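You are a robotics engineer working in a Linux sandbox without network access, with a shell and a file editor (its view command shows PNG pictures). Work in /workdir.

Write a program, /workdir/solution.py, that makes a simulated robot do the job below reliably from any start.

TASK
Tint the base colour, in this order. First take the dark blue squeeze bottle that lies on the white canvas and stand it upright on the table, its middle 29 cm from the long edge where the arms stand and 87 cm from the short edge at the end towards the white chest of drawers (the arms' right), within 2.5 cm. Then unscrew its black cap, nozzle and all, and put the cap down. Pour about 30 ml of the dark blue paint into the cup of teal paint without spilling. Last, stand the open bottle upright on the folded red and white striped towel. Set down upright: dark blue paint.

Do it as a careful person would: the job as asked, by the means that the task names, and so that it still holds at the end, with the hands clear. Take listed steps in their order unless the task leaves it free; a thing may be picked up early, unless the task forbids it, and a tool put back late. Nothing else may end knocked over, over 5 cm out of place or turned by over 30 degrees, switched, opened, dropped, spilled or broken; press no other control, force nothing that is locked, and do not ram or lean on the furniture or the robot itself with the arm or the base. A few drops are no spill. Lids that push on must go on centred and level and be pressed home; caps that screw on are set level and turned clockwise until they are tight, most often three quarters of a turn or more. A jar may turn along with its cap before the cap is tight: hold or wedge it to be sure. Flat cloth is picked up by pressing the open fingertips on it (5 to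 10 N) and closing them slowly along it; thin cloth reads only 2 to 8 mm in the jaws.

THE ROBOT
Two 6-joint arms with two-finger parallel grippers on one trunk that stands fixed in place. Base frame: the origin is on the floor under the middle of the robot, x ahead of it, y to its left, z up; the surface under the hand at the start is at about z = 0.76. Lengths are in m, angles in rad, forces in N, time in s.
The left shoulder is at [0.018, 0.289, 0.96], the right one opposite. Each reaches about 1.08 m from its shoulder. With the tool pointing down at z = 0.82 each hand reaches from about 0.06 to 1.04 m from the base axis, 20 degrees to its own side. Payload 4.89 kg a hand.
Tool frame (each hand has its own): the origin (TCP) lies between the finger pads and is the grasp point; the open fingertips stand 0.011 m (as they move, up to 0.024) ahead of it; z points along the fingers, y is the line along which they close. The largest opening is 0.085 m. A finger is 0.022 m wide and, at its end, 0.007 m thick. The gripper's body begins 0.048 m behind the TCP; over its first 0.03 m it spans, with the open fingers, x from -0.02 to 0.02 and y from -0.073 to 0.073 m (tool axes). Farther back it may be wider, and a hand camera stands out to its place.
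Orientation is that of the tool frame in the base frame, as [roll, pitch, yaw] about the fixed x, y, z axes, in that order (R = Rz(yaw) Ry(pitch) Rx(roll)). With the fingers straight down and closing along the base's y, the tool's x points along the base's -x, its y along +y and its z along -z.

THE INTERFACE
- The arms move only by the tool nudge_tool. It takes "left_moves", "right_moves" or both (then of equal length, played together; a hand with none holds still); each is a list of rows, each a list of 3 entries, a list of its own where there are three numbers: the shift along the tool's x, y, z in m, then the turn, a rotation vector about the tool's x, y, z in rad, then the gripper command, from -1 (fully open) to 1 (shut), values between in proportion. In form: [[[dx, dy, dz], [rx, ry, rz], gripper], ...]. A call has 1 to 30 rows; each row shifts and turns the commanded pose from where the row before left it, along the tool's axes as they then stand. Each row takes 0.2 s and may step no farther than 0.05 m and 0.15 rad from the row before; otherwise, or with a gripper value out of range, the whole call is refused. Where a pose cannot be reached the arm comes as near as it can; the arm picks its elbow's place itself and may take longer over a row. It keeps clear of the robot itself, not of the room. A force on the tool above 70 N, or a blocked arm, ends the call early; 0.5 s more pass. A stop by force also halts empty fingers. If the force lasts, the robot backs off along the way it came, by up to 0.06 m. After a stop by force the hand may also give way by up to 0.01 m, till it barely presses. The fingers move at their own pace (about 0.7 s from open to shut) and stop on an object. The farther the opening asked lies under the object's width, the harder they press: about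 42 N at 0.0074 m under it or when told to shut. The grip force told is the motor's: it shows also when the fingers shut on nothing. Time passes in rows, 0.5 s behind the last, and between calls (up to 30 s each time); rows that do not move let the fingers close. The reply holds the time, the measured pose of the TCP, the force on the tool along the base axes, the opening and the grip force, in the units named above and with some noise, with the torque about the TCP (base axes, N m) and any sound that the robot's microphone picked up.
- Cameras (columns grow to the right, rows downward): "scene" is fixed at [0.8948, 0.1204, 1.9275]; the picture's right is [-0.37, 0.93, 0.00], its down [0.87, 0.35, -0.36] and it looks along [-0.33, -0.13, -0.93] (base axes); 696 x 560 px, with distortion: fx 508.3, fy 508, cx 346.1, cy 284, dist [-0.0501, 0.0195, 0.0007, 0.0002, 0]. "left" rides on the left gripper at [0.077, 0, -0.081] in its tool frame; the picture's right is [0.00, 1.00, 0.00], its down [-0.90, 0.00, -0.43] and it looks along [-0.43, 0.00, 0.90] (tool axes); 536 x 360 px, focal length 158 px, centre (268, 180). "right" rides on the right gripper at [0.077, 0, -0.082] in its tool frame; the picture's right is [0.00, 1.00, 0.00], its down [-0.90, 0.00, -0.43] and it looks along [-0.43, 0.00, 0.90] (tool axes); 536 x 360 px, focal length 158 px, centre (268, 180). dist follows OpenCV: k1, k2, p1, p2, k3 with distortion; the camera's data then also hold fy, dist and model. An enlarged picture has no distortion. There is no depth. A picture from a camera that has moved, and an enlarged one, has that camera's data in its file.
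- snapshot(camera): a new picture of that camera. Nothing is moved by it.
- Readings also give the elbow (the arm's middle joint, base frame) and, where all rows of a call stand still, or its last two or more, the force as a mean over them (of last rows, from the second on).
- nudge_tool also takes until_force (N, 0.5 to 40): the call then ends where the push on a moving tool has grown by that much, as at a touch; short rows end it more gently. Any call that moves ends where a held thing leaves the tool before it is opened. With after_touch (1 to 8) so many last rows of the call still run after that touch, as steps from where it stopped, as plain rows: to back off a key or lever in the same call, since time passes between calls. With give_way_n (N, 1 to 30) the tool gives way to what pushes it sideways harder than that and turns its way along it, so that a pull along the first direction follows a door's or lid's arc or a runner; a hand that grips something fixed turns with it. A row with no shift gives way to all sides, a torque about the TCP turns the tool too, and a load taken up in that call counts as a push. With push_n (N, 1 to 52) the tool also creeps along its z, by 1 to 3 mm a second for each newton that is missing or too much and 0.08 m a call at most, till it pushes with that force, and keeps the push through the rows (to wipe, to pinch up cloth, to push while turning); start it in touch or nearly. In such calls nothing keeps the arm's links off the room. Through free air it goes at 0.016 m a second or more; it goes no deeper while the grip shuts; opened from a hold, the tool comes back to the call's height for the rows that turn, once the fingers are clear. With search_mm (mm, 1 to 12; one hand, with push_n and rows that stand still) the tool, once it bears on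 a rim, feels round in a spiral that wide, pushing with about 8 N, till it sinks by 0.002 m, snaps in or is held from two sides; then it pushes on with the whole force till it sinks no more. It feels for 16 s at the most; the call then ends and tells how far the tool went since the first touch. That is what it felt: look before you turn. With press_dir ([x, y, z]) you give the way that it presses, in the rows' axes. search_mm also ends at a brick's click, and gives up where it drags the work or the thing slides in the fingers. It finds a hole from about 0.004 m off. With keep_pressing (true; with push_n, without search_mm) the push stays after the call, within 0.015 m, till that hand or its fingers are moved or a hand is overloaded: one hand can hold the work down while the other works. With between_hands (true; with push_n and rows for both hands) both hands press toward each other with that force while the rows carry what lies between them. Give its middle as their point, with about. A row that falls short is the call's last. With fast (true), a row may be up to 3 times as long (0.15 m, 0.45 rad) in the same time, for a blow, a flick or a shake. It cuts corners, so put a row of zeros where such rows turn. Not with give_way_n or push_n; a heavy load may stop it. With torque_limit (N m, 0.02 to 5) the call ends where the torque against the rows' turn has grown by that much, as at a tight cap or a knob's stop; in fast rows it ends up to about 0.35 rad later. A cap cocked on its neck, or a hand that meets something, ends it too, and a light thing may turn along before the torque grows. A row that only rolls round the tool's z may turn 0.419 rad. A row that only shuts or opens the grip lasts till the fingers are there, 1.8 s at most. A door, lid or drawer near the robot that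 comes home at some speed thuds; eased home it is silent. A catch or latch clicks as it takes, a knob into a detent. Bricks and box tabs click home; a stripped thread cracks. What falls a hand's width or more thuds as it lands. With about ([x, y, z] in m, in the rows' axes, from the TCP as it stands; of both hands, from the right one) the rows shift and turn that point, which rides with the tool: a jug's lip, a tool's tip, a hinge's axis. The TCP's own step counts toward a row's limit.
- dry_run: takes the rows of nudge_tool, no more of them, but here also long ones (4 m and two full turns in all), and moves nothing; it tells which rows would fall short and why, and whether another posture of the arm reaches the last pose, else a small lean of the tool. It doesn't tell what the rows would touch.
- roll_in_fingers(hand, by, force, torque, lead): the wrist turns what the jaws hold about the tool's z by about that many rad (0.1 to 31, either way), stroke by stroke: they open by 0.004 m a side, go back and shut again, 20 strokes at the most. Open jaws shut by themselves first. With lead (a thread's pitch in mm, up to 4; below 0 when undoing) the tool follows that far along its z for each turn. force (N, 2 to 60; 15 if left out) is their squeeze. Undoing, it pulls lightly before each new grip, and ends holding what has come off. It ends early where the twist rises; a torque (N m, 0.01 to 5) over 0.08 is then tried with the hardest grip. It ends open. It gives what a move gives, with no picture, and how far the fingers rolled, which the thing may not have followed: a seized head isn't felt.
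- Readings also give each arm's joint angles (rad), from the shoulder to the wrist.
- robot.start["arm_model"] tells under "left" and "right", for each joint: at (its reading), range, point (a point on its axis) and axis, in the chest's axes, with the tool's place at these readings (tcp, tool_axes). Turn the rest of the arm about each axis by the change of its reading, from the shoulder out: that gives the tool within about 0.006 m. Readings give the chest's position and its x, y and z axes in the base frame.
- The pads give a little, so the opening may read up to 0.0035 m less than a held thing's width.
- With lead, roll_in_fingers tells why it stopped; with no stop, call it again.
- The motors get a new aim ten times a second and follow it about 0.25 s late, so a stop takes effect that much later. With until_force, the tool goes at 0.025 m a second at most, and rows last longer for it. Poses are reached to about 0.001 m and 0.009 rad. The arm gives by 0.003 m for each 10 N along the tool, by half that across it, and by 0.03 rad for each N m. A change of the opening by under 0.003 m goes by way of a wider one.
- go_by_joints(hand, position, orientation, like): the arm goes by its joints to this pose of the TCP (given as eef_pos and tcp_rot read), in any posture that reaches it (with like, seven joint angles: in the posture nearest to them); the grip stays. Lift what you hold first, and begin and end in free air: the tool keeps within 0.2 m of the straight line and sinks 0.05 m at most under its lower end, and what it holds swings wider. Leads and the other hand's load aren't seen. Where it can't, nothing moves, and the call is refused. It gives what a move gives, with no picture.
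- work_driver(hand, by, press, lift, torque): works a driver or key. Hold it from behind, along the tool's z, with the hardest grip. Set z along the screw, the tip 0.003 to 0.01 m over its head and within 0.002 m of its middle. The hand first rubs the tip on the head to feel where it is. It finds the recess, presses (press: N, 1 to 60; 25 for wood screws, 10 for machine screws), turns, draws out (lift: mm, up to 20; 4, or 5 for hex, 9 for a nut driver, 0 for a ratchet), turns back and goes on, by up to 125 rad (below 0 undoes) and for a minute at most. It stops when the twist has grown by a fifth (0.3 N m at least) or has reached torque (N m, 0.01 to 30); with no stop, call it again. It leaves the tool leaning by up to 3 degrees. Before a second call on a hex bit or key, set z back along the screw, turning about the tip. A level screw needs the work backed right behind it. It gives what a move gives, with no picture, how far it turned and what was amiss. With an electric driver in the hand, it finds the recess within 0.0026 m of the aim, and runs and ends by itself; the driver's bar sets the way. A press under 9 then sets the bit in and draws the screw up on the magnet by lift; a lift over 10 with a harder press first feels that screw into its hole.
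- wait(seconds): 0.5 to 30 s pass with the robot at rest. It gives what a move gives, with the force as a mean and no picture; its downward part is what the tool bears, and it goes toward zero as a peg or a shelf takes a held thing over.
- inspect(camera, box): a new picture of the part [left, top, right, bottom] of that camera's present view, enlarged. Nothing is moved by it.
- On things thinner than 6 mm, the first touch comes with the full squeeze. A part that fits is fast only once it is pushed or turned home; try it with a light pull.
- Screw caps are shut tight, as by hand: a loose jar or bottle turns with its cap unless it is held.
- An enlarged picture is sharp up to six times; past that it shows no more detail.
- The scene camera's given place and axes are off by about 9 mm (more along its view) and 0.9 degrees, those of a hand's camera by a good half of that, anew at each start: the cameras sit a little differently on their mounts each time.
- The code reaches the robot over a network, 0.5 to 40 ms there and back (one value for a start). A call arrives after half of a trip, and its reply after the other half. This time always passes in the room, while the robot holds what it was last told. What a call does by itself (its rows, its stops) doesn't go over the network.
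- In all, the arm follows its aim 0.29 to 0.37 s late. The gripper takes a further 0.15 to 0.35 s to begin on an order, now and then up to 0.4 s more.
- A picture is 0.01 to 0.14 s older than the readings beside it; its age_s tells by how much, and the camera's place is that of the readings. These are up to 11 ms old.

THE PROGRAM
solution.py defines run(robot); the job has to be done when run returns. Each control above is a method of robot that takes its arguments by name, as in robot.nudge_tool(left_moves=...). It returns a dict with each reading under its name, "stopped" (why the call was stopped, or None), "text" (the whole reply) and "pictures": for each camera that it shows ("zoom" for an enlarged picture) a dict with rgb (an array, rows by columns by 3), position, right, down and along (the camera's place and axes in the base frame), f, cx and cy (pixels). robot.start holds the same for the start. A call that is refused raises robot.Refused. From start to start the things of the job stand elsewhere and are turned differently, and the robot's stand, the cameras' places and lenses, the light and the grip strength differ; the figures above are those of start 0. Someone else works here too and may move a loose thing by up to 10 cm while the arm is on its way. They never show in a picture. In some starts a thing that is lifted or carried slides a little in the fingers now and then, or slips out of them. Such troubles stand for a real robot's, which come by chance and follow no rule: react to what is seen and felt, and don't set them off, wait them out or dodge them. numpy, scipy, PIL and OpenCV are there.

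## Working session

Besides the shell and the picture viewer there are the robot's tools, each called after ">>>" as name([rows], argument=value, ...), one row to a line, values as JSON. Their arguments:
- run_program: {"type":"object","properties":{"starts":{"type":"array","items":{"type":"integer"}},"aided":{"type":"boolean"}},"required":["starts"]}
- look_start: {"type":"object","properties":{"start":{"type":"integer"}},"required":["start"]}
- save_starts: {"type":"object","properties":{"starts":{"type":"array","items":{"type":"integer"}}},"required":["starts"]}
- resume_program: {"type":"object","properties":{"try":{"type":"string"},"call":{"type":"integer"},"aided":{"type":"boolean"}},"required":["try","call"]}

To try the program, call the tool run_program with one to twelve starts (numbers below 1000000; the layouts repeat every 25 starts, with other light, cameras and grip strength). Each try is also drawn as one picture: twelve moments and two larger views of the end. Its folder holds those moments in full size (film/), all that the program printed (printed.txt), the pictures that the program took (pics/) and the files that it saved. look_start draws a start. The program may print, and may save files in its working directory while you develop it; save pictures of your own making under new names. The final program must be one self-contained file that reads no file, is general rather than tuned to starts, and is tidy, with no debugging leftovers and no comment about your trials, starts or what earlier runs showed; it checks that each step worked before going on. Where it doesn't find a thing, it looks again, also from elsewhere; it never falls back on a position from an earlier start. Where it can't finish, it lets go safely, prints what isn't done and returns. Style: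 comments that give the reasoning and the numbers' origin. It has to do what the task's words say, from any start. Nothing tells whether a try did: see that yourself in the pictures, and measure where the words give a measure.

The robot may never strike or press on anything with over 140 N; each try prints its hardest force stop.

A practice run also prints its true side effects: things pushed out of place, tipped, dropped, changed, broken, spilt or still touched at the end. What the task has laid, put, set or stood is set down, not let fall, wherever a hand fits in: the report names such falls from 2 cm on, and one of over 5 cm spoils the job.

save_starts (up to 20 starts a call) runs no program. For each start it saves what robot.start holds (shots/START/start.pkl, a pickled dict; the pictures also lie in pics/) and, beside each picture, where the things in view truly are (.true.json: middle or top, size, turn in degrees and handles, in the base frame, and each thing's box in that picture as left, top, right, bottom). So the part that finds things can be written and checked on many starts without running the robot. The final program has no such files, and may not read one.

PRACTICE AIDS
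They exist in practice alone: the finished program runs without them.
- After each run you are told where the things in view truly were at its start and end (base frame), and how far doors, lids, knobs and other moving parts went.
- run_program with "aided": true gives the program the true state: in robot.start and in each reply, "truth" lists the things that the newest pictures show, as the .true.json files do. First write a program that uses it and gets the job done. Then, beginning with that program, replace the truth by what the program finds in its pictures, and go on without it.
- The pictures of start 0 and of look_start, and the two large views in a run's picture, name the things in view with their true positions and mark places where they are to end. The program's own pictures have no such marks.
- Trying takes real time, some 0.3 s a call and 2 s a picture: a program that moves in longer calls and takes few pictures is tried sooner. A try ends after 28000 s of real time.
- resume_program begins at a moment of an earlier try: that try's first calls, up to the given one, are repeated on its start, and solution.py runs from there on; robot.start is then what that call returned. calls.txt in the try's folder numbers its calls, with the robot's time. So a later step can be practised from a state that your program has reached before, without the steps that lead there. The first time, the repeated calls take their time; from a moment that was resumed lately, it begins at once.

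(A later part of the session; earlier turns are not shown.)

>>> run_program(starts=[437,438,439,440,441,442,443,444,445,446,447,448])

```text
start 437: the program ran to its end; ended at 219 s after 143 calls; force stops 0; side effects: none; picture: runs/033_start437/film.png
truly, at the start (base frame, m): dark blue paint bottle middle [0.876, -0.041, 0.87], turned -92.0 degrees; table middle top [0.705, 0.05, 0.76], turned -90.0 degrees; paint cup middle [0.518, -0.316, 0.816], turned 44.0 degrees; folded tea towel middle [0.569, 0.252, 0.768], turned 83.0 degrees
truly, at the end (base frame, m): dark blue paint bottle middle [0.569, 0.252, 0.837], turned -33.0 degrees; table middle top [0.705, 0.05, 0.76], turned -90.0 degrees; paint cup middle [0.518, -0.316, 0.816], turned 44.0 degrees; folded tea towel middle [0.569, 0.252, 0.768], turned 83.0 degrees; dark blue paint bottle nozzle middle [0.694, 0.132, 0.785], turned to 0.0 degrees (shut 0.0, open 180.0); dark blue paint bottle cap middle [0.694, 0.132, 0.767], turned 128.0 degrees; teal paint bottle middle [0.874, 0.142, 0.87], turned -91.0 degrees; gold paint bottle middle [0.873, 0.097, 0.87], turned -91.0 degrees; cream paint bottle middle [0.874, 0.053, 0.87], turned -91.0 degrees; green paint bottle middle [0.873, 0.009, 0.87], turned -91.0 degrees; teal paint bottle cap middle [0.931, 0.141, 0.87], turned -91.0 degrees; gold paint bottle cap middle [0.93, 0.096, 0.87], turned -91.0 degrees; cream paint bottle cap middle [0.931, 0.052, 0.87], turned -91.0 degrees; teal paint bottle nozzle middle [0.949, 0.14, 0.87], turned to 0.0 degrees (shut 0.0, open 180.0); gold paint bottle nozzle middle [0.948, 0.096, 0.87], turned to 0.0 degrees (shut 0.0, open 180.0); green paint bottle cap middle [0.93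, 0.008, 0.87], turned -91.0 degrees
truly, parts that move: white paint scale tare button slides from 0 (shut) to 2 (open) mm: -0 at the start, -0 to -0 on the way, -0 at the end; teal paint bottle nozzle turns from 0 (shut) to 180 (open) degrees: 0 at the start, 0 to 0 on the way, 0 at the end; gold paint bottle nozzle turns from 0 (shut) to 180 (open) degrees: -0 at the start, -0 to -0 on the way, 0 at the end; dark blue paint bottle nozzle turns from 0 (shut) to 180 (open) degrees: 0 at the start, 0 to 0 on the way, 0 at the end; green paint bottle nozzle turns from 0 (shut) to 180 (open) degrees: 0 at the start, 0 to 0 on the way, 0 at the end; cream paint bottle nozzle turns from 0 (shut) to 180 (open) degrees: 0 at the start, 0 to 0 on the way, 0 at the end
The bottle stands at x 0.664, y 0.006: 0.290 m from the long edge and 0.873 m from the short one.
Done; about 27 ml were poured.

start 438: the program ran to its end; ended at 207 s after 147 calls; force stops 0; side effects: none; picture: runs/033_start438/film.png
truly, at the start (base frame, m): dark blue paint bottle middle [0.826, 0.009, 0.87], turned -92.0 degrees; table middle top [0.655, 0.1, 0.76], turned -90.0 degrees; paint cup middle [0.411, -0.346, 0.816], turned 177.0 degrees; folded tea towel middle [0.459, 0.374, 0.768], turned -140.0 degrees; teal paint bottle middle [0.824, 0.192, 0.87], turned -91.0 degrees; gold paint bottle middle [0.823, 0.147, 0.87], turned -91.0 degrees; cream paint bottle middle [0.824, 0.103, 0.87], turned -91.0 degrees; teal paint bottle cap middle [0.881, 0.191, 0.87], turned -91.0 degrees; green paint bottle middle [0.823, 0.059, 0.87], turned -91.0 degrees; teal paint bottle nozzle middle [0.899, 0.19, 0.87], turned to 0.0 degrees (shut 0.0, open 180.0); gold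 paint bottle cap middle [0.88, 0.146, 0.87], turned -91.0 degrees; gold paint bottle nozzle middle [0.899, 0.146, 0.87], turned to -0.0 degrees (shut 0.0, open 180.0)
truly, at the end (base frame, m): dark blue paint bottle middle [0.455, 0.371, 0.837], turned -24.0 degrees; table middle top [0.655, 0.1, 0.76], turned -90.0 degrees; paint cup middle [0.411, -0.346, 0.816], turned 177.0 degrees; folded tea towel middle [0.459, 0.374, 0.768], turned -140.0 degrees; dark blue paint bottle nozzle middle [0.645, 0.183, 0.785], turned to 0.0 degrees (shut 0.0, open 180.0); dark blue paint bottle cap middle [0.645, 0.183, 0.767], turned -19.0 degrees; teal paint bottle middle [0.824, 0.192, 0.87], turned -91.0 degrees; gold paint bottle middle [0.823, 0.147, 0.87], turned -91.0 degrees; cream paint bottle middle [0.824, 0.103, 0.87], turned -91.0 degrees; green paint bottle middle [0.823, 0.059, 0.87], turned -91.0 degrees
truly, parts that move: teal paint bottle nozzle turns from 0 (shut) to 180 (open) degrees: 0 at the start, 0 to 0 on the way, 0 at the end; gold paint bottle nozzle turns from 0 (shut) to 180 (open) degrees: -0 at the start, -0 to -0 on the way, 0 at the end; white paint scale tare button slides from 0 (shut) to 2 (open) mm: -0 at the start, -0 to -0 on the way, -0 at the end; dark blue paint bottle nozzle turns from 0 (shut) to 180 (open) degrees: 0 at the start, 0 to 0 on the way, 0 at the end; green paint bottle nozzle turns from 0 (shut) to 180 (open) degrees: 0 at the start, 0 to 0 on the way, 0 at the end; cream paint bottle nozzle turns from 0 (shut) to 180 (open) degrees: 0 at the start, 0 to 0 on the way, 0 at the end
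The bottle stands at x 0.615, y 0.056: 0.289 m from the long edge and 0.872 m from the short one.
Done; about 31 ml were poured.

start 439: the program ran to its end; ended at 257 s after 171 calls; force stops 0; side effects: none; picture: runs/033_start439/film.png
truly, at the start (base frame, m): dark blue paint bottle middle [0.876, 0.01, 0.87], turned -92.0 degrees; table middle top [0.705, 0.1, 0.76], turned -90.0 degrees; paint cup middle [0.484, -0.193, 0.816], turned -141.0 degrees; folded tea towel middle [0.555, 0.475, 0.768], turned -45.0 degrees
truly, at the end (base frame, m): dark blue paint bottle middle [0.554, 0.472, 0.837], turned -31.0 degrees; table middle top [0.705, 0.1, 0.76], turned -90.0 degrees; paint cup middle [0.484, -0.193, 0.816], turned -141.0 degrees; folded tea towel middle [0.555, 0.475, 0.768], turned -45.0 degrees; dark blue paint bottle cap middle [0.694, 0.179, 0.767], turned 0.0 degrees; teal paint bottle middle [0.874, 0.192, 0.87], turned -91.0 degrees; stand cup middle [0.838, 0.523, 0.786], turned -80.0 degrees; gold paint bottle middle [0.873, 0.148, 0.87], turned -91.0 degrees; cream paint bottle middle [0.874, 0.103, 0.87], turned -91.0 degrees; teal paint bottle cap middle [0.931, 0.191, 0.87], turned -91.0 degrees
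truly, parts that move: white paint scale tare button slides from 0 (shut) to 2 (open) mm: -0 at the start, -0 to -0 on the way, -0 at the end; teal paint bottle nozzle turns from 0 (shut) to 180 (open) degrees: 0 at the start, 0 to 0 on the way, 0 at the end; dark blue paint bottle nozzle turns from 0 (shut) to 180 (open) degrees: 0 at the start, 0 to 0 on the way, 0 at the end; green paint bottle nozzle turns from 0 (shut) to 180 (open) degrees: 0 at the start, 0 to 0 on the way, 0 at the end; cream paint bottle nozzle turns from 0 (shut) to 180 (open) degrees: 0 at the start, 0 to 0 on the way, 0 at the end; gold paint bottle nozzle turns from 0 (shut) to 180 (open) degrees: -0 at the start, -0 to -0 on the way, 0 at the end
The bottle stands at x 0.665, y 0.054: 0.290 m from the long edge and 0.874 m from the short one.
Done; about 28 ml were poured.

start 440: the program ran to its end; ended at 231 s after 154 calls; force stops 0; side effects: none; picture: runs/033_start440/film.png
truly, at the start (base frame, m): dark blue paint bottle middle [0.926, -0.041, 0.87], turned -92.0 degrees; table middle top [0.755, 0.05, 0.76], turned -90.0 degrees; paint cup middle [0.633, -0.163, 0.816], turned -150.0 degrees; folded tea towel middle [0.68, 0.322, 0.768], turned -70.0 degrees; teal paint bottle middle [0.924, 0.142, 0.87], turned -91.0 degrees; gold paint bottle middle [0.923, 0.097, 0.87], turned -91.0 degrees; cream paint bottle middle [0.924, 0.053, 0.87], turned -91.0 degrees; green paint bottle middle [0.923, 0.009, 0.87], turned -91.0 degrees
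truly, at the end (base frame, m): dark blue paint bottle middle [0.682, 0.32, 0.837], turned -14.0 degrees; table middle top [0.755, 0.05, 0.76], turned -90.0 degrees; paint cup middle [0.633, -0.163, 0.816], turned -150.0 degrees; folded tea towel middle [0.68, 0.322, 0.768], turned -70.0 degrees; dark blue paint bottle cap middle [0.745, 0.226, 0.773], turned -2.0 degrees; dark blue paint bottle nozzle middle [0.744, 0.244, 0.769], turned to -0.0 degrees (shut 0.0, open 180.0); teal paint bottle middle [0.924, 0.142, 0.87], turned -91.0 degrees; gold paint bottle middle [0.923, 0.097, 0.87], turned -91.0 degrees; cream paint bottle middle [0.924, 0.053, 0.87], turned -91.0 degrees; teal paint bottle cap middle [0.981, 0.141, 0.87], turned -91.0 degrees; green paint bottle middle [0.923, 0.009, 0.87], turned -91.0 degrees; gold paint bottle cap middle [0.98, 0.096, 0.87], turned -91.0 degrees; teal paint bottle nozzle middle [0.999, 0.14, 0.87], turned to 0.0 degrees (shut 0.0, open 180.0); gold paint bottle nozzle middle [0.998, 0.096, 0.87], turned to 0.0 degrees (shut 0.0, open 180.0); cream paint bottle cap middle [0.981, 0.052, 0.87], turned -91.0 degrees; cream paint bottle nozzle middle [0.999, 0.052, 0.87], turned to 0.0 degrees (shut 0.0, open 180.0)
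truly, parts that move: white paint scale tare button slides from 0 (shut) to 2 (open) mm: -0 at the start, -0 to -0 on the way, -0 at the end; teal paint bottle nozzle turns from 0 (shut) to 180 (open) degrees: 0 at the start, 0 to 0 on the way, 0 at the end; gold paint bottle nozzle turns from 0 (shut) to 180 (open) degrees: -0 at the start, -0 to -0 on the way, 0 at the end; dark blue paint bottle nozzle turns from 0 (shut) to 180 (open) degrees: 0 at the start, 0 to 0 on the way, -0 at the end; green paint bottle nozzle turns from 0 (shut) to 180 (open) degrees: 0 at the start, 0 to 0 on the way, 0 at the end; cream paint bottle nozzle turns from 0 (shut) to 180 (open) degrees: 0 at the start, 0 to 0 on the way, 0 at the end
The bottle stands at x 0.715, y 0.003: 0.291 m from the long edge and 0.869 m from the short one.
Trouble: the left hand has lost its hold.
The cap is off, but it slipped out of the fingers before it was set down.
Done; about 29 ml were poured.

start 441: the program ran to its end; ended at 227 s after 161 calls; force stops 0; side effects: none; picture: runs/033_start441/film.png
truly, at the start (base frame, m): dark blue paint bottle middle [0.876, 0.009, 0.87], turned -92.0 degrees; table middle top [0.705, 0.1, 0.76], turned -90.0 degrees; paint cup middle [0.498, -0.357, 0.816], turned -27.0 degrees; folded tea towel middle [0.627, 0.334, 0.768], turned 62.0 degrees
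truly, at the end (base frame, m): dark blue paint bottle middle [0.63, 0.336, 0.837], turned -50.0 degrees; table middle top [0.705, 0.1, 0.76], turned -90.0 degrees; paint cup middle [0.498, -0.357, 0.816], turned -27.0 degrees; folded tea towel middle [0.627, 0.334, 0.768], turned 62.0 degrees; dark blue paint bottle nozzle middle [0.695, 0.178, 0.785], turned to 0.0 degrees (shut 0.0, open 180.0); dark blue paint bottle cap middle [0.695, 0.178, 0.767], turned -28.0 degrees; teal paint bottle middle [0.874, 0.192, 0.87], turned -91.0 degrees; gold paint bottle middle [0.873, 0.147, 0.87], turned -91.0 degrees; cream paint bottle middle [0.874, 0.103, 0.87], turned -91.0 degrees; green paint bottle middle [0.873, 0.059, 0.87], turned -91.0 degrees; teal paint bottle cap middle [0.931, 0.191, 0.87], turned -91.0 degrees; gold paint bottle cap middle [0.93, 0.146, 0.87], turned -91.0 degrees; teal paint bottle nozzle middle [0.949, 0.19, 0.87], turned to 0.0 degrees (shut 0.0, open 180.0); gold paint bottle nozzle middle [0.948, 0.146, 0.87], turned to 0.0 degrees (shut 0.0, open 180.0); cream paint bottle cap middle [0.931, 0.102, 0.87], turned -91.0 degrees; cream paint bottle nozzle middle [0.95, 0.102, 0.87], turned to 0.0 degrees (shut 0.0, open 180.0)
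truly, parts that move: white paint scale tare button slides from 0 (shut) to 2 (open) mm: -0 at the start, -0 to -0 on the way, -0 at the end; teal paint bottle nozzle turns from 0 (shut) to 180 (open) degrees: 0 at the start, 0 to 0 on the way, 0 at the end; gold paint bottle nozzle turns from 0 (shut) to 180 (open) degrees: -0 at the start, -0 to -0 on the way, 0 at the end; dark blue paint bottle nozzle turns from 0 (shut) to 180 (open) degrees: 0 at the start, 0 to 0 on the way, 0 at the end; green paint bottle nozzle turns from 0 (shut) to 180 (open) degrees: 0 at the start, 0 to 0 on the way, 0 at the end; cream paint bottle nozzle turns from 0 (shut) to 180 (open) degrees: 0 at the start, 0 to 0 on the way, 0 at the end
Trouble: the right hand has lost its hold.
The bottle stands at x 0.665, y 0.055: 0.291 m from the long edge and 0.875 m from the short one.
Done; about 27 ml were poured.

start 442: the program ran to its end; ended at 206 s after 140 calls; force stops 0; side effects: none; picture: runs/033_start442/film.png
truly, at the start (base frame, m): dark blue paint bottle middle [0.826, 0.01, 0.87], turned -92.0 degrees; table middle top [0.655, 0.1, 0.76], turned -90.0 degrees; paint cup middle [0.391, -0.293, 0.816], turned -104.0 degrees; folded tea towel middle [0.514, 0.47, 0.768], turned 172.0 degrees; teal paint bottle middle [0.824, 0.192, 0.87], turned -91.0 degrees; gold paint bottle middle [0.823, 0.148, 0.87], turned -91.0 degrees
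truly, at the end (base frame, m): dark blue paint bottle middle [0.511, 0.467, 0.837], turned -34.0 degrees; table middle top [0.655, 0.1, 0.76], turned -90.0 degrees; paint cup middle [0.391, -0.293, 0.816], turned -104.0 degrees; folded tea towel middle [0.514, 0.47, 0.768], turned 172.0 degrees; dark blue paint bottle nozzle middle [0.645, 0.181, 0.785], turned to 0.0 degrees (shut 0.0, open 180.0); dark blue paint bottle cap middle [0.645, 0.181, 0.767], turned -29.0 degrees; teal paint bottle middle [0.824, 0.192, 0.87], turned -91.0 degrees; stand cup middle [0.788, 0.523, 0.786], turned -80.0 degrees; gold paint bottle middle [0.823, 0.148, 0.87], turned -91.0 degrees; cream paint bottle middle [0.824, 0.103, 0.87], turned -91.0 degrees; teal paint bottle cap middle [0.881, 0.191, 0.87], turned -91.0 degrees; teal paint bottle nozzle middle [0.899, 0.19, 0.87], turned to 0.0 degrees (shut 0.0, open 180.0)
truly, parts that move: white paint scale tare button slides from 0 (shut) to 2 (open) mm: -0 at the start, -0 to -0 on the way, -0 at the end; dark blue paint bottle nozzle turns from 0 (shut) to 180 (open) degrees: 0 at the start, 0 to 0 on the way, 0 at the end; green paint bottle nozzle turns from 0 (shut) to 180 (open) degrees: 0 at the start, 0 to 0 on the way, 0 at the end; cream paint bottle nozzle turns from 0 (shut) to 180 (open) degrees: 0 at the start, 0 to 0 on the way, 0 at the end; gold paint bottle nozzle turns from 0 (shut) to 180 (open) degrees: -0 at the start, -0 to -0 on the way, 0 at the end; teal paint bottle nozzle turns from 0 (shut) to 180 (open) degrees: 0 at the start, 0 to 0 on the way, 0 at the end; dryer switch slides from 0 (shut) to 16 (open) mm: -0 at the start, -0 to -0 on the way, -0 at the end
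The bottle stands at x 0.616, y 0.055: 0.291 m from the long edge and 0.875 m from the short one.
Done; about 29 ml were poured.

start 443: the program ran to its end; ended at 199 s after 139 calls; force stops 0; side effects: none; picture: runs/033_start443/film.png
truly, at the start (base frame, m): dark blue paint bottle middle [0.926, -0.091, 0.87], turned -92.0 degrees; table middle top [0.755, 0.0, 0.76], turned -90.0 degrees; paint cup middle [0.61, -0.258, 0.816], turned -62.0 degrees; folded tea towel middle [0.532, 0.244, 0.768], turned -146.0 degrees
truly, at the end (base frame, m): dark blue paint bottle middle [0.529, 0.244, 0.837], turned -26.0 degrees; table middle top [0.755, 0.0, 0.76], turned -90.0 degrees; paint cup middle [0.61, -0.258, 0.816], turned -62.0 degrees; folded tea towel middle [0.532, 0.244, 0.768], turned -146.0 degrees; dark blue paint bottle nozzle middle [0.743, 0.084, 0.785], turned to 0.0 degrees (shut 0.0, open 180.0); dark blue paint bottle cap middle [0.743, 0.084, 0.767], turned -5.0 degrees; teal paint bottle middle [0.924, 0.092, 0.87], turned -91.0 degrees; gold paint bottle middle [0.923, 0.047, 0.87], turned -91.0 degrees; cream paint bottle middle [0.924, 0.003, 0.87], turned -91.0 degrees; green paint bottle middle [0.923, -0.041, 0.87], turned -91.0 degrees
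truly, parts that move: white paint scale tare button slides from 0 (shut) to 2 (open) mm: -0 at the start, -0 to -0 on the way, -0 at the end; dark blue paint bottle nozzle turns from 0 (shut) to 180 (open) degrees: 0 at the start, 0 to 0 on the way, 0 at the end; green paint bottle nozzle turns from 0 (shut) to 180 (open) degrees: 0 at the start, 0 to 0 on the way, 0 at the end; cream paint bottle nozzle turns from 0 (shut) to 180 (open) degrees: 0 at the start, 0 to 0 on the way, 0 at the end; gold paint bottle nozzle turns from 0 (shut) to 180 (open) degrees: -0 at the start, -0 to -0 on the way, 0 at the end; teal paint bottle nozzle turns from 0 (shut) to 180 (open) degrees: 0 at the start, 0 to 0 on the way, 0 at the end
The bottle stands at x 0.715, y -0.043: 0.290 m from the long edge and 0.872 m from the short one.
Done; about 28 ml were poured.

start 444: the program ran to its end; ended at 230 s after 155 calls; force stops 0; side effects: none; picture: runs/033_start444/film.png
truly, at the start (base frame, m): dark blue paint bottle middle [0.826, -0.041, 0.87], turned -92.0 degrees; table middle top [0.655, 0.05, 0.76], turned -90.0 degrees; paint cup middle [0.439, -0.3, 0.816], turned 42.0 degrees; folded tea towel middle [0.491, 0.386, 0.768], turned 129.0 degrees; stand cup middle [0.787, -0.375, 0.786], turned -10.0 degrees; teal paint bottle middle [0.824, 0.142, 0.87], turned -91.0 degrees; gold paint bottle middle [0.823, 0.097, 0.87], turned -91.0 degrees; cream paint bottle middle [0.824, 0.053, 0.87], turned -91.0 degrees; green paint bottle middle [0.823, 0.009, 0.87], turned -91.0 degrees
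truly, at the end (base frame, m): dark blue paint bottle middle [0.491, 0.383, 0.837], turned -69.0 degrees; table middle top [0.655, 0.05, 0.76], turned -90.0 degrees; paint cup middle [0.439, -0.3, 0.816], turned 42.0 degrees; folded tea towel middle [0.491, 0.386, 0.768], turned 129.0 degrees; dark blue paint bottle nozzle middle [0.647, 0.135, 0.785], turned to 0.0 degrees (shut 0.0, open 180.0); dark blue paint bottle cap middle [0.647, 0.135, 0.767], turned -46.0 degrees; teal paint bottle middle [0.824, 0.142, 0.87], turned -91.0 degrees; gold paint bottle middle [0.823, 0.097, 0.87], turned -91.0 degrees; stand cup middle [0.788, 0.473, 0.786], turned -80.0 degrees; cream paint bottle middle [0.824, 0.053, 0.87], turned -91.0 degrees; teal paint bottle cap middle [0.881, 0.141, 0.87], turned -91.0 degrees; green paint bottle middle [0.823, 0.009, 0.87], turned -91.0 degrees
truly, parts that move: white paint scale tare button slides from 0 (shut) to 2 (open) mm: -0 at the start, -0 to -0 on the way, -0 at the end; dark blue paint bottle nozzle turns from 0 (shut) to 180 (open) degrees: 0 at the start, 0 to 0 on the way, 0 at the end; green paint bottle nozzle turns from 0 (shut) to 180 (open) degrees: 0 at the start, 0 to 0 on the way, 0 at the end; cream paint bottle nozzle turns from 0 (shut) to 180 (open) degrees: 0 at the start, 0 to 0 on the way, 0 at the end; gold paint bottle nozzle turns from 0 (shut) to 180 (open) degrees: -0 at the start, -0 to -0 on the way, 0 at the end; teal paint bottle nozzle turns from 0 (shut) to 180 (open) degrees: 0 at the start, 0 to 0 on the way, 0 at the end
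Trouble: the right hand has lost its hold.
The bottle stands at x 0.615, y 0.010: 0.288 m from the long edge and 0.876 m from the short one.
Done; about 31 ml were poured.

start 445: the program ran to its end; ended at 207 s after 144 calls; force stops 0; side effects: none; picture: runs/033_start445/film.png
truly, at the start (base frame, m): dark blue paint bottle middle [0.876, 0.01, 0.87], turned -92.0 degrees; table middle top [0.705, 0.1, 0.76], turned -90.0 degrees; paint cup middle [0.442, -0.24, 0.816], turned -169.0 degrees; folded tea towel middle [0.522, 0.308, 0.768], turned -57.0 degrees; teal paint bottle middle [0.874, 0.192, 0.87], turned -91.0 degrees; gold paint bottle middle [0.873, 0.148, 0.87], turned -91.0 degrees; cream paint bottle middle [0.874, 0.103, 0.87], turned -91.0 degrees; green paint bottle middle [0.873, 0.059, 0.87], turned -91.0 degrees; teal paint bottle cap middle [0.931, 0.191, 0.87], turned -91.0 degrees; gold paint bottle cap middle [0.93, 0.146, 0.87], turned -91.0 degrees; teal paint bottle nozzle middle [0.949, 0.19, 0.87], turned to 0.0 degrees (shut 0.0, open 180.0); cream paint bottle cap middle [0.931, 0.102, 0.87], turned -91.0 degrees; gold paint bottle nozzle middle [0.948, 0.146, 0.87], turned to -0.0 degrees (shut 0.0, open 180.0)
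truly, at the end (base frame, m): dark blue paint bottle middle [0.521, 0.305, 0.837], turned -15.0 degrees; table middle top [0.705, 0.1, 0.76], turned -90.0 degrees; paint cup middle [0.442, -0.24, 0.816], turned -169.0 degrees; folded tea towel middle [0.522, 0.308, 0.768], turned -57.0 degrees; dark blue paint bottle nozzle middle [0.697, 0.181, 0.785], turned to 0.0 degrees (shut 0.0, open 180.0); dark blue paint bottle cap middle [0.697, 0.181, 0.767], turned 1.0 degrees; teal paint bottle middle [0.874, 0.192, 0.87], turned -91.0 degrees; gold paint bottle middle [0.873, 0.148, 0.87], turned -91.0 degrees; cream paint bottle middle [0.874, 0.103, 0.87], turned -91.0 degrees; green paint bottle middle [0.873, 0.059, 0.87], turned -91.0 degrees; teal paint bottle cap middle [0.931, 0.191, 0.87], turned -91.0 degrees; gold paint bottle cap middle [0.93, 0.146, 0.87], turned -91.0 degrees; cream paint bottle cap middle [0.931, 0.102, 0.87], turned -91.0 degrees; teal paint bottle nozzle middle [0.949, 0.19, 0.87], turned to 0.0 degrees (shut 0.0, open 180.0); gold paint bottle nozzle middle [0.948, 0.146, 0.87], turned to 0.0 degrees (shut 0.0, open 180.0)
truly, parts that move: teal paint bottle nozzle turns from 0 (shut) to 180 (open) degrees: 0 at the start, 0 to 0 on the way, 0 at the end; gold paint bottle nozzle turns from 0 (shut) to 180 (open) degrees: -0 at the start, -0 to -0 on the way, 0 at the end; white paint scale tare button slides from 0 (shut) to 2 (open) mm: -0 at the start, -0 to -0 on the way, -0 at the end; dark blue paint bottle nozzle turns from 0 (shut) to 180 (open) degrees: 0 at the start, 0 to 0 on the way, 0 at the end; green paint bottle nozzle turns from 0 (shut) to 180 (open) degrees: 0 at the start, 0 to 0 on the way, 0 at the end; cream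 paint bottle nozzle turns from 0 (shut) to 180 (open) degrees: 0 at the start, 0 to 0 on the way, 0 at the end
The bottle stands at x 0.667, y 0.056: 0.290 m from the long edge and 0.874 m from the short one.
Done; about 29 ml were poured.

start 446: the program ran to its end; ended at 205 s after 142 calls; force stops 0; side effects: none; picture: runs/033_start446/film.png
truly, at the start (base frame, m): dark blue paint bottle middle [0.876, -0.041, 0.87], turned -92.0 degrees; table middle top [0.705, 0.05, 0.76], turned -90.0 degrees; paint cup middle [0.595, -0.326, 0.816], turned 18.0 degrees; folded tea towel middle [0.538, 0.192, 0.768], turned -114.0 degrees; stand cup middle [0.837, -0.375, 0.786], turned -10.0 degrees; teal paint bottle middle [0.874, 0.142, 0.87], turned -91.0 degrees; gold paint bottle middle [0.873, 0.097, 0.87], turned -91.0 degrees
truly, at the end (base frame, m): dark blue paint bottle middle [0.533, 0.188, 0.837], turned -29.0 degrees; table middle top [0.705, 0.05, 0.76], turned -90.0 degrees; paint cup middle [0.595, -0.326, 0.816], turned 18.0 degrees; folded tea towel middle [0.538, 0.192, 0.768], turned -114.0 degrees; dark blue paint bottle nozzle middle [0.698, 0.133, 0.785], turned to 0.0 degrees (shut 0.0, open 180.0); dark blue paint bottle cap middle [0.698, 0.133, 0.767], turned -6.0 degrees; gold paint bottle middle [0.873, 0.098, 0.87], turned -91.0 degrees; cream paint bottle middle [0.874, 0.053, 0.87], turned -91.0 degrees; teal paint bottle middle [0.874, 0.142, 0.87], turned -91.0 degrees; green paint bottle middle [0.872, 0.009, 0.87], turned -91.0 degrees; gold paint bottle cap middle [0.93, 0.096, 0.87], turned -91.0 degrees; cream paint bottle cap middle [0.931, 0.052, 0.87], turned -91.0 degrees; teal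 paint bottle cap middle [0.931, 0.141, 0.87], turned -91.0 degrees; green paint bottle cap middle [0.929, 0.008, 0.87], turned -91.0 degrees; gold paint bottle nozzle middle [0.948, 0.096, 0.87], turned to 0.0 degrees (shut 0.0, open 180.0); cream paint bottle nozzle middle [0.949, 0.052, 0.87], turned to 0.0 degrees (shut 0.0, open 180.0)
truly, parts that move: white paint scale tare button slides from 0 (shut) to 2 (open) mm: -0 at the start, -0 to -0 on the way, -0 at the end; teal paint bottle nozzle turns from 0 (shut) to 180 (open) degrees: 0 at the start, 0 to 0 on the way, 0 at the end; dark blue paint bottle nozzle turns from 0 (shut) to 180 (open) degrees: 0 at the start, 0 to 0 on the way, 0 at the end; green paint bottle nozzle turns from 0 (shut) to 180 (open) degrees: 0 at the start, 0 to 0 on the way, 0 at the end; cream paint bottle nozzle turns from 0 (shut) to 180 (open) degrees: 0 at the start, 0 to 0 on the way, 0 at the end; gold paint bottle nozzle turns from 0 (shut) to 180 (open) degrees: -0 at the start, -0 to -0 on the way, 0 at the end
The bottle stands at x 0.666, y 0.005: 0.290 m from the long edge and 0.872 m from the short one.
Done; about 30 ml were poured.

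start 447: the program ran to its end; ended at 223 s after 146 calls; force stops 0; side effects: none; picture: runs/033_start447/film.png
truly, at the start (base frame, m): dark blue paint bottle middle [0.926, -0.091, 0.87], turned -92.0 degrees; table middle top [0.755, 0.0, 0.76], turned -90.0 degrees; paint cup middle [0.659, -0.468, 0.816], turned 52.0 degrees; folded tea towel middle [0.552, 0.362, 0.768], turned -8.0 degrees
truly, at the end (base frame, m): dark blue paint bottle middle [0.552, 0.36, 0.837], turned -31.0 degrees; table middle top [0.755, 0.0, 0.76], turned -90.0 degrees; paint cup middle [0.659, -0.468, 0.816], turned 52.0 degrees; folded tea towel middle [0.552, 0.362, 0.768], turned -8.0 degrees; dark blue paint bottle nozzle middle [0.741, 0.084, 0.785], turned to 0.0 degrees (shut 0.0, open 180.0); dark blue paint bottle cap middle [0.741, 0.084, 0.767], turned -12.0 degrees; teal paint bottle middle [0.924, 0.092, 0.87], turned -91.0 degrees; stand cup middle [0.888, 0.423, 0.786], turned -80.0 degrees; gold paint bottle middle [0.923, 0.047, 0.87], turned -91.0 degrees
truly, parts that move: white paint scale tare button slides from 0 (shut) to 2 (open) mm: -0 at the start, -0 to -0 on the way, -0 at the end; dark blue paint bottle nozzle turns from 0 (shut) to 180 (open) degrees: 0 at the start, 0 to 0 on the way, 0 at the end; green paint bottle nozzle turns from 0 (shut) to 180 (open) degrees: 0 at the start, 0 to 0 on the way, 0 at the end; cream paint bottle nozzle turns from 0 (shut) to 180 (open) degrees: 0 at the start, 0 to 0 on the way, 0 at the end; gold paint bottle nozzle turns from 0 (shut) to 180 (open) degrees: -0 at the start, -0 to -0 on the way, 0 at the end; teal paint bottle nozzle turns from 0 (shut) to 180 (open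) degrees: 0 at the start, 0 to 0 on the way, 0 at the end
The bottle stands at x 0.711, y -0.043: 0.289 m from the long edge and 0.872 m from the short one.
Done; about 29 ml were poured.

start 448: the program ran to its end; ended at 208 s after 146 calls; force stops 0; side effects: none; picture: runs/033_start448/film.png
truly, at the start (base frame, m): dark blue paint bottle middle [0.926, -0.091, 0.87], turned -92.0 degrees; table middle top [0.755, 0.0, 0.76], turned -90.0 degrees; paint cup middle [0.555, -0.418, 0.816], turned 169.0 degrees; folded tea towel middle [0.667, 0.197, 0.768], turned -74.0 degrees; teal paint bottle middle [0.924, 0.092, 0.87], turned -91.0 degrees; gold paint bottle middle [0.923, 0.047, 0.87], turned -91.0 degrees; cream paint bottle middle [0.924, 0.003, 0.87], turned -91.0 degrees
truly, at the end (base frame, m): dark blue paint bottle middle [0.667, 0.193, 0.837], turned -24.0 degrees; table middle top [0.755, 0.0, 0.76], turned -90.0 degrees; paint cup middle [0.555, -0.418, 0.816], turned 169.0 degrees; folded tea towel middle [0.667, 0.197, 0.768], turned -74.0 degrees; dark blue paint bottle nozzle middle [0.621, 0.026, 0.785], turned to 0.0 degrees (shut 0.0, open 180.0); dark blue paint bottle cap middle [0.621, 0.026, 0.767], turned 162.0 degrees; teal paint bottle middle [0.924, 0.092, 0.87], turned -91.0 degrees; gold paint bottle middle [0.923, 0.047, 0.87], turned -91.0 degrees; cream paint bottle middle [0.924, 0.003, 0.87], turned -91.0 degrees; green paint bottle middle [0.923, -0.041, 0.87], turned -91.0 degrees; teal paint bottle cap middle [0.981, 0.091, 0.87], turned -91.0 degrees; gold paint bottle cap middle [0.98, 0.046, 0.87], turned -91.0 degrees; cream paint bottle cap middle [0.981, 0.002, 0.87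], turned -91.0 degrees; teal paint bottle nozzle middle [0.999, 0.09, 0.87], turned to 0.0 degrees (shut 0.0, open 180.0); gold paint bottle nozzle middle [0.998, 0.046, 0.87], turned to 0.0 degrees (shut 0.0, open 180.0); green paint bottle cap middle [0.98, -0.042, 0.87], turned -91.0 degrees
truly, parts that move: white paint scale tare button slides from 0 (shut) to 2 (open) mm: -0 at the start, -0 to -0 on the way, -0 at the end; teal paint bottle nozzle turns from 0 (shut) to 180 (open) degrees: 0 at the start, 0 to 0 on the way, 0 at the end; gold paint bottle nozzle turns from 0 (shut) to 180 (open) degrees: -0 at the start, -0 to -0 on the way, 0 at the end; dark blue paint bottle nozzle turns from 0 (shut) to 180 (open) degrees: 0 at the start, 0 to 0 on the way, 0 at the end; green paint bottle nozzle turns from 0 (shut) to 180 (open) degrees: 0 at the start, 0 to 0 on the way, 0 at the end; cream paint bottle nozzle turns from 0 (shut) to 180 (open) degrees: 0 at the start, 0 to 0 on the way, 0 at the end
The bottle stands at x 0.712, y -0.039: 0.291 m from the long edge and 0.875 m from the short one.
Done; about 31 ml were poured.
```

View /workdir/runs/033_start440/film.png

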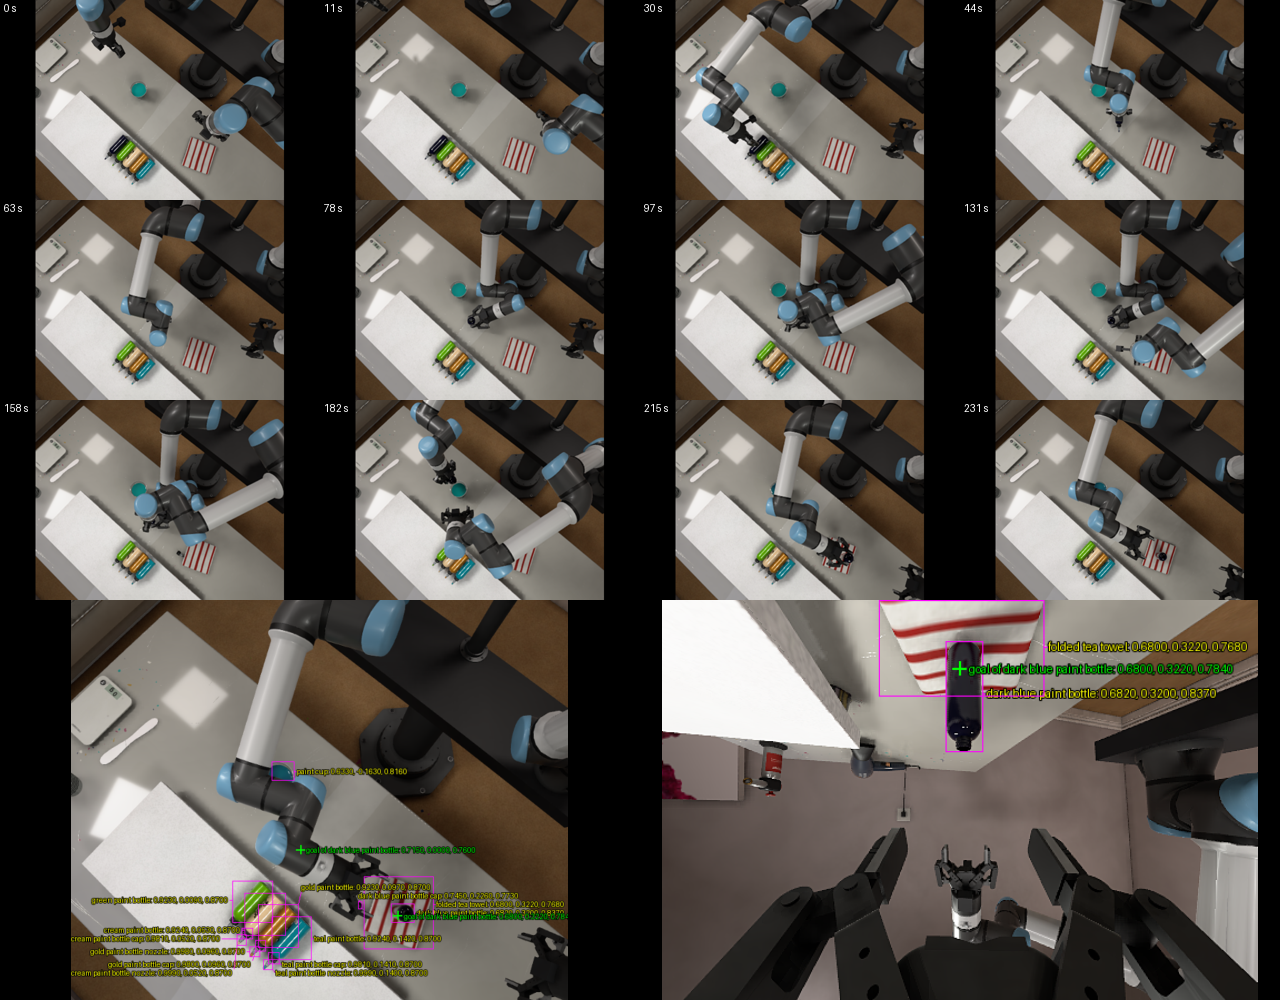

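```bash
cd /workdir; sed -n 58,96p runs/033_start440/calls.txt; ls runs/033_start440/pics | grep png | tr '\n' ' '; ls runs/033_start440/film; cat dev/x3.py; grep -n "find_cap" dev/src_v*/*.py
```

```text
58 80.9 s inspect
59 83.2 s nudge_tool
60 83.2 s inspect
61 84.2 s nudge_tool
62 85.5 s nudge_tool
63 87.3 s nudge_tool
64 89.4 s nudge_tool
65 93.3 s nudge_tool
66 94.2 s nudge_tool
67 96.8 s nudge_tool
68 98.1 s nudge_tool
69 100.4 s nudge_tool
70 123.5 s roll_in_fingers
71 124.3 s nudge_tool
72 126.0 s nudge_tool
73 126.9 s nudge_tool
74 130.7 s nudge_tool
75 136.2 s nudge_tool
76 141.2 s nudge_tool
77 142.7 s nudge_tool
78 145.6 s nudge_tool
79 148.6 s nudge_tool
80 149.5 s nudge_tool
81 151.9 s nudge_tool
82 153.2 s nudge_tool
83 154.5 s nudge_tool
84 156.6 s nudge_tool
85 158.2 s nudge_tool
86 161.7 s nudge_tool
87 161.7 s inspect
88 161.8 s inspect
89 163.5 s nudge_tool
90 169.3 s nudge_tool
91 173.3 s nudge_tool
92 177.4 s nudge_tool
93 177.4 s inspect
94 177.5 s inspect
95 177.5 s inspect
96 182.1 s nudge_tool
000_left.png 000_right.png 000_scene.png 003_zoom.png 007_zoom.png 009_zoom.png 011_zoom.png 012_zoom.png 015_zoom.png 020_zoom.png 022_zoom.png 023_zoom.png 024_zoom.png 026_zoom.png 027_zoom.png 028_zoom.png 031_zoom.png 041_zoom.png 044_zoom.png 049_zoom.png 050_zoom.png 051_zoom.png 053_zoom.png 063_zoom.png 068_zoom.png 069_zoom.png 070_zoom.png 073_zoom.png 107_zoom.png 108_zoom.png 114_zoom.png 115_zoom.png 116_zoom.png 119_zoom.png 121_zoom.png 123_zoom.png 124_zoom.png 126_zoom.png 127_zoom.png 129_zoom.png 130_zoom.png 132_zoom.png 133_zoom.png 135_zoom.png 136_zoom.png 138_zoom.png 139_zoom.png 142_zoom.png 143_zoom.png 145_zoom.png 146_zoom.png 148_zoom.png 149_zoom.png 151_zoom.png 152_zoom.png 154_zoom.png 155_zoom.png 157_zoom.png 158_zoom.png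 160_zoom.png 163_zoom.png 167_zoom.png 171_zoom.png 172_zoom.png 177_zoom.png 178_zoom.png 00_0s.png
01_11s.png
02_30s.png
03_44s.png
04_63s.png
05_78s.png
06_97s.png
07_131s.png
08_158s.png
09_182s.png
10_215s.png
11_231s.png

# fake cap slips: the left fingers open at some moment of the cap's way
_pcd = Job.put_cap_down; _fc = find_cap; STATE = {}
def find_cap(view, room):
    r = _fc(view, room); t = thing(JOB.link.truth, 'dark blue paint bottle cap'); print('       cap#%d' % JOB.link.n, r, t and (t['centre'], t.get('yaw'), t.get('tilt'))); return r
def pcd(self):
    if not STATE:
        arm = self.left; mode = STATE['mode'] = int(round(self.room.cup[1] * -1000)) % 4 if MODE is None else MODE
        print('FAKE slip mode', mode)
        if mode == 0: arm.move(shifted(arm.pose, -0.02 * UP))
        if mode == 1: arm.move(shifted(arm.pose, (0.01, 0.03, 0)))
        if mode == 2: arm.move(shifted(arm.pose, (0.02, 0.09, 0)))
        if mode == 3: arm.move(shifted(arm.pose, (0.02, 0.12, 0))); arm.move(shifted(arm.pose, (0, 0, -0.08)))
        arm.open(0.04); self.link.call('wait', seconds=1.5); raise Lost('fake')
    return _pcd(self)
Job.put_cap_down = pcd; MODE = None
```

```bash
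cd /workdir; grep -l "def find_cap" runs/*/solution.py | tr '\n' ' '; f=$(grep -l "def find_cap(view, room):" runs/*/solution.py | tail -1); echo; echo $f; sed -n '/^def find_cap/,/^def /p' $f | head -40; sed -n '/    def retrieve_cap/,/    def pouring_plans/p;/    def fetch_cap/,/    def pouring_plans/p' $f | head -90; grep -n "find_cap" $f
```

```text
runs/025_start201/solution.py runs/025_start202/solution.py runs/025_start204/solution.py runs/025_start205/solution.py runs/025_start207/solution.py runs/025_start209/solution.py 
runs/025_start209/solution.py
def find_cap(view, room):
    """A loose cap within 35 cm of the mark: its place, and the heading in which its black patch is longest.
    If it lies, that is across its axis, for it is 24 mm wide and only 14 mm high."""
    hidden = np.isfinite(view.robot) | view.cover(rings(room.cup, UP, [(0.0, 0.04), (CUP_HEIGHT, 0.055)]))
    for blob in blobs((view.colours().max(axis=0) < 0.3) | hidden, 20, most=40):
        if not hidden[blob].any():
            points = np.array([view.on_plane(pixel, TABLE_Z + 0.012) for pixel in np.argwhere(blob)[:, ::-1]])
            middle, (spreads, directions) = points.mean(axis=0), np.linalg.eigh(np.cov(points[:, :2].T))
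            width, length = 4 * np.sqrt(np.abs(spreads))            # of an ellipse with these spreads
            if width > 0.011 and 0.02 < length < 0.04 and room.on_table(middle) and apart(middle, room.mark) < 0.35:
                return at_height(middle, room.support(middle)), heading_of(directions[:, 1])
    return None


def navy_blobs(view):
def find_cap(view, room):
    r = _fc(view, room); t = thing(JOB.link.truth, 'dark blue paint bottle cap'); print('       cap#%d' % JOB.link.n, r, t and (t['centre'], t.get('yaw'), t.get('tilt'))); return r
def pcd(self):
816:def find_cap(view, room):
1386:            return self.overlook(arm, place, distance) and find_cap(self.look_past_bottle(arm, points), room)
1730:_pcd = Job.put_cap_down; _fc = find_cap; STATE = {}
1731:def find_cap(view, room):
```

```bash
cd /workdir; for d in $(grep -l "FAKE slip" runs/*/log.txt 2>/dev/null); do echo == $d; sed -n '/FAKE slip/,/done put_cap_down/p' $d | cut -c1-200 | head -16; done; sed -n 277,310p src/p4.py; sed -n 330,365p src/p3.py
```

```text
== runs/025_start201/log.txt
FAKE slip mode 1
Trouble: fake.
 135.8 #79 draw_back
 138.7 #81 put_cap_down
       cap#84 (array([0.674 , 0.0627, 0.76  ]), np.float64(2.5453636745727675)) ([0.677, 0.064, 0.773], -24.0, 108)
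       cap#86 (array([0.6756, 0.0625, 0.76  ]), np.float64(0.859656208216692)) ([0.677, 0.064, 0.773], -24.0, 108)
 148.2 #86 draw_back
The cap has slipped out of the fingers and could not be taken up again.
       done put_cap_down real 37 cpu 0.4
== runs/025_start202/log.txt
FAKE slip mode 0
Trouble: fake.
 128.7 #78 draw_back
 131.5 #80 put_cap_down
       cap#83 None ([0.715, 0.002, 0.881], -74.0, 0)
       cap#85 None ([0.715, 0.002, 0.881], -74.0, 0)
       cap#87 None ([0.715, 0.002, 0.881], -74.0, 0)
   !! #92 CAP in hand [-0.5 -0.3 20.3] [-2.7 -0.7 17.4]
   !! #93 CAP in hand [-2.7 -0.7 17.4] [-0.6 -1.8 58.2]
     sound#93 ['heard: thud']
Trouble: the left hand has lost its hold.
 155.9 #93 draw_back
Trouble: the left arm fell short of its aim.
 161.5 #95 draw_back
 165.0 #97 put_cap_down
       cap#100 (array([0.7376, 0.1291, 0.76  ]), np.float64(1.4791531799908015)) ([0.745, 0.13, 0.767], -102.0, 0)
== runs/025_start204/log.txt
FAKE slip mode 1
Trouble: fake.
 132.2 #79 draw_back
 135.0 #81 put_cap_down
       cap#84 None ([0.731, -0.04, 0.773], -129.0, 108)
       cap#86 None ([0.731, -0.04, 0.773], -129.0, 108)
       cap#88 None ([0.731, -0.04, 0.773], -129.0, 108)
 155.0 #92 draw_back
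The cap has slipped out of the fingers and could not be taken up again.
       done put_cap_down real 64 cpu 0.3
== runs/025_start205/log.txt
FAKE slip mode 2
Trouble: fake.
 133.3 #78 draw_back
 136.0 #80 put_cap_down
       cap#83 (array([0.6761, 0.1433, 0.76  ]), np.float64(1.0333047269557785)) ([0.684, 0.14, 0.767], -99.0, 0)
       cap#85 (array([0.6787, 0.1403, 0.76  ]), np.float64(1.6708011895457304)) ([0.684, 0.14, 0.767], -99.0, 0)
 144.8 #85 draw_back
The cap has slipped out of the fingers and could not be taken up again.
       done put_cap_down real 34 cpu 0.3
== runs/025_start207/log.txt
FAKE slip mode 0
Trouble: fake.
 133.6 #80 draw_back
 136.7 #82 put_cap_down
       cap#85 None ([0.67, 0.055, 0.881], -78.0, 0)
       cap#87 None ([0.67, 0.055, 0.881], -78.0, 0)
       cap#89 None ([0.67, 0.055, 0.881], -78.0, 0)
   !! #94 CAP in hand [-0.2 -0.4 18.4] [-1.8 -0.3 15.7]
       done put_cap_down real 101 cpu 0.6
== runs/025_start209/log.txt
FAKE slip mode 2
     sound#91 ['heard: thud']
Trouble: fake.
 153.4 #92 draw_back
 156.1 #94 put_cap_down
       cap#97 None ([0.686, 0.095, 0.767], -30.0, 0)
       cap#99 None ([0.686, 0.095, 0.767], -30.0, 0)
       cap#101 None ([0.686, 0.095, 0.767], -30.0, 0)
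 176.2 #104 draw_back
The cap has slipped out of the fingers and could not be taken up again.
       done put_cap_down real 70 cpu 0.3
        plumb. It may then lean a little: it rights itself from up to 20 degrees."""
        for tilt in deg([0, 5, 10] if lean_of(arm.held) < LEAN - deg(3) else [0]):
            for foot in feet:
                for heading in fanned(-arm.side * np.pi / 2, deg(15), 9):
                    pose = holding(arm.held, foot + RADIUS * np.sin(tilt) * UP, heading, tilt)
                    way = arm.route(shifted(pose, HOVER * UP))
                    yield arm.trace([pose, backed(pose, 0.07)], way, skip=("fingers",)).margin, way, pose

    def lying_plans(self, arm, taker):
        """Free patches on which to lay the bottle so that the taker can grasp it with the right lean."""
        for place in self.room.patches(self.room.mark - (0.06, 0, 0), 0.05):
            for heading in fanned(-taker.side * deg(40), deg(25), 2):
                middle = place + RADIUS * UP
                bottle = Bottle(middle - GRIP_AT * flat(heading), flat(heading))
                if self.room.clearance(bottle.balls() + (0, 0, 0.03, 0.015)) < TIGHT:
                    continue
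                pose = holding(arm.held, middle, heading, np.pi / 2, GRIP_AT)
                way = arm.route(shifted(pose, 0.025 * UP))
                again = over_lying(bottle, LEAN, 0.0, 0.058)[0]
                rest = [pose] + [backed(again, self.STAND_OFF), again] * (taker is arm)
                yield arm.trace(rest, way, skip=("fingers",)).margin, way, pose

    def put_aside(self, taker):
        """Stands or lays the bottle on a free patch of the table, as it is held, for a hand to take it anew."""
        arm = self.carrier
        if not arm.other.holds:
            self.park(arm.other)
        if arm.bottle.stands:
            self.set_down(arm, lambda: self.standing_plans(arm, self.room.patches(self.room.mark, 0.03)))
        else:
            self.set_down(arm, lambda: self.lying_plans(arm, taker))

    def in_hand(self, arm, to_pour=False):
        """Gets the bottle into this hand, from wherever it is, held so that it can be stood up. To pour,
    brightness, beyond = np.minimum(red + green + blue, 3.3), seen & ~view.cover(rings(*bottle, BODY))
    top, near, far = (view.cover(rings(*bottle, NOZZLE + (0, wider))) & beyond for wider in (0.0, 0.003, 0.008))
    beside = far & ~near
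    contrast = 1 - brightness[top].mean() / (brightness[beside].mean() + 0.01) if top.any() and beside.any() else 0.0
    return 2 * score + contrast, bottle


def fit_held(view, pose, held):
    """The bottle in the tool frame, from its outline in the hand's own camera; held itself unless it has
    clearly slid. The pads let it move in their plane only. The foot's edge tells the shift across the
    line of sight, the width the shift along it, and the width's taper the swivel."""
    sight = unit((held.foot - (view.eye - pose.p) @ pose.R) * (1, 0, 1))
    across = np.cross((0, 1, 0), sight)

    def moved(x):
        return Bottle(held.foot + x[0] * across + x[1] * sight + (0, x[3], 0), rotation([0, x[2], 0]) @ held.axis)

    def fit(start, span):
        x, score = fit_outline(view.rgb, view.robot > 0, span,
                               lambda x: [view.project(rings(*moved(start + x).in_base(pose), BODY))])
        return score, start + x

    def unmoved(x):     # within what the fit and the grasp are good to
        return np.all(np.abs(x[:3]) < (0.004, 0.007, deg(7)))

    score, x = fit(np.zeros(4), (0.003, 0.004, deg(3), 0.001))
    if score < 0.42 or not unmoved(x):
        aside = x[3] if score > 0.35 else 0.0
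        fits = [fit(np.array([out, 0.005 + 0.3 * out, swivel, aside]), (0.005, 0.014, deg(10), 0.0005))
                for out in np.arange(-0.008, 0.05, 0.008) for swivel in deg([-9, 9])]
        score, x = max(fits + [(score + 0.05, x)], key=lambda option: option[0])
    return held if score < 0.3 or unmoved(x) else moved(x * (1, 1, 1, 0))


def crowded_side(view, bottle):
    """The side (1 for its left, -1 for its right, or 0) on which a coloured thing lies so close to a lying
```

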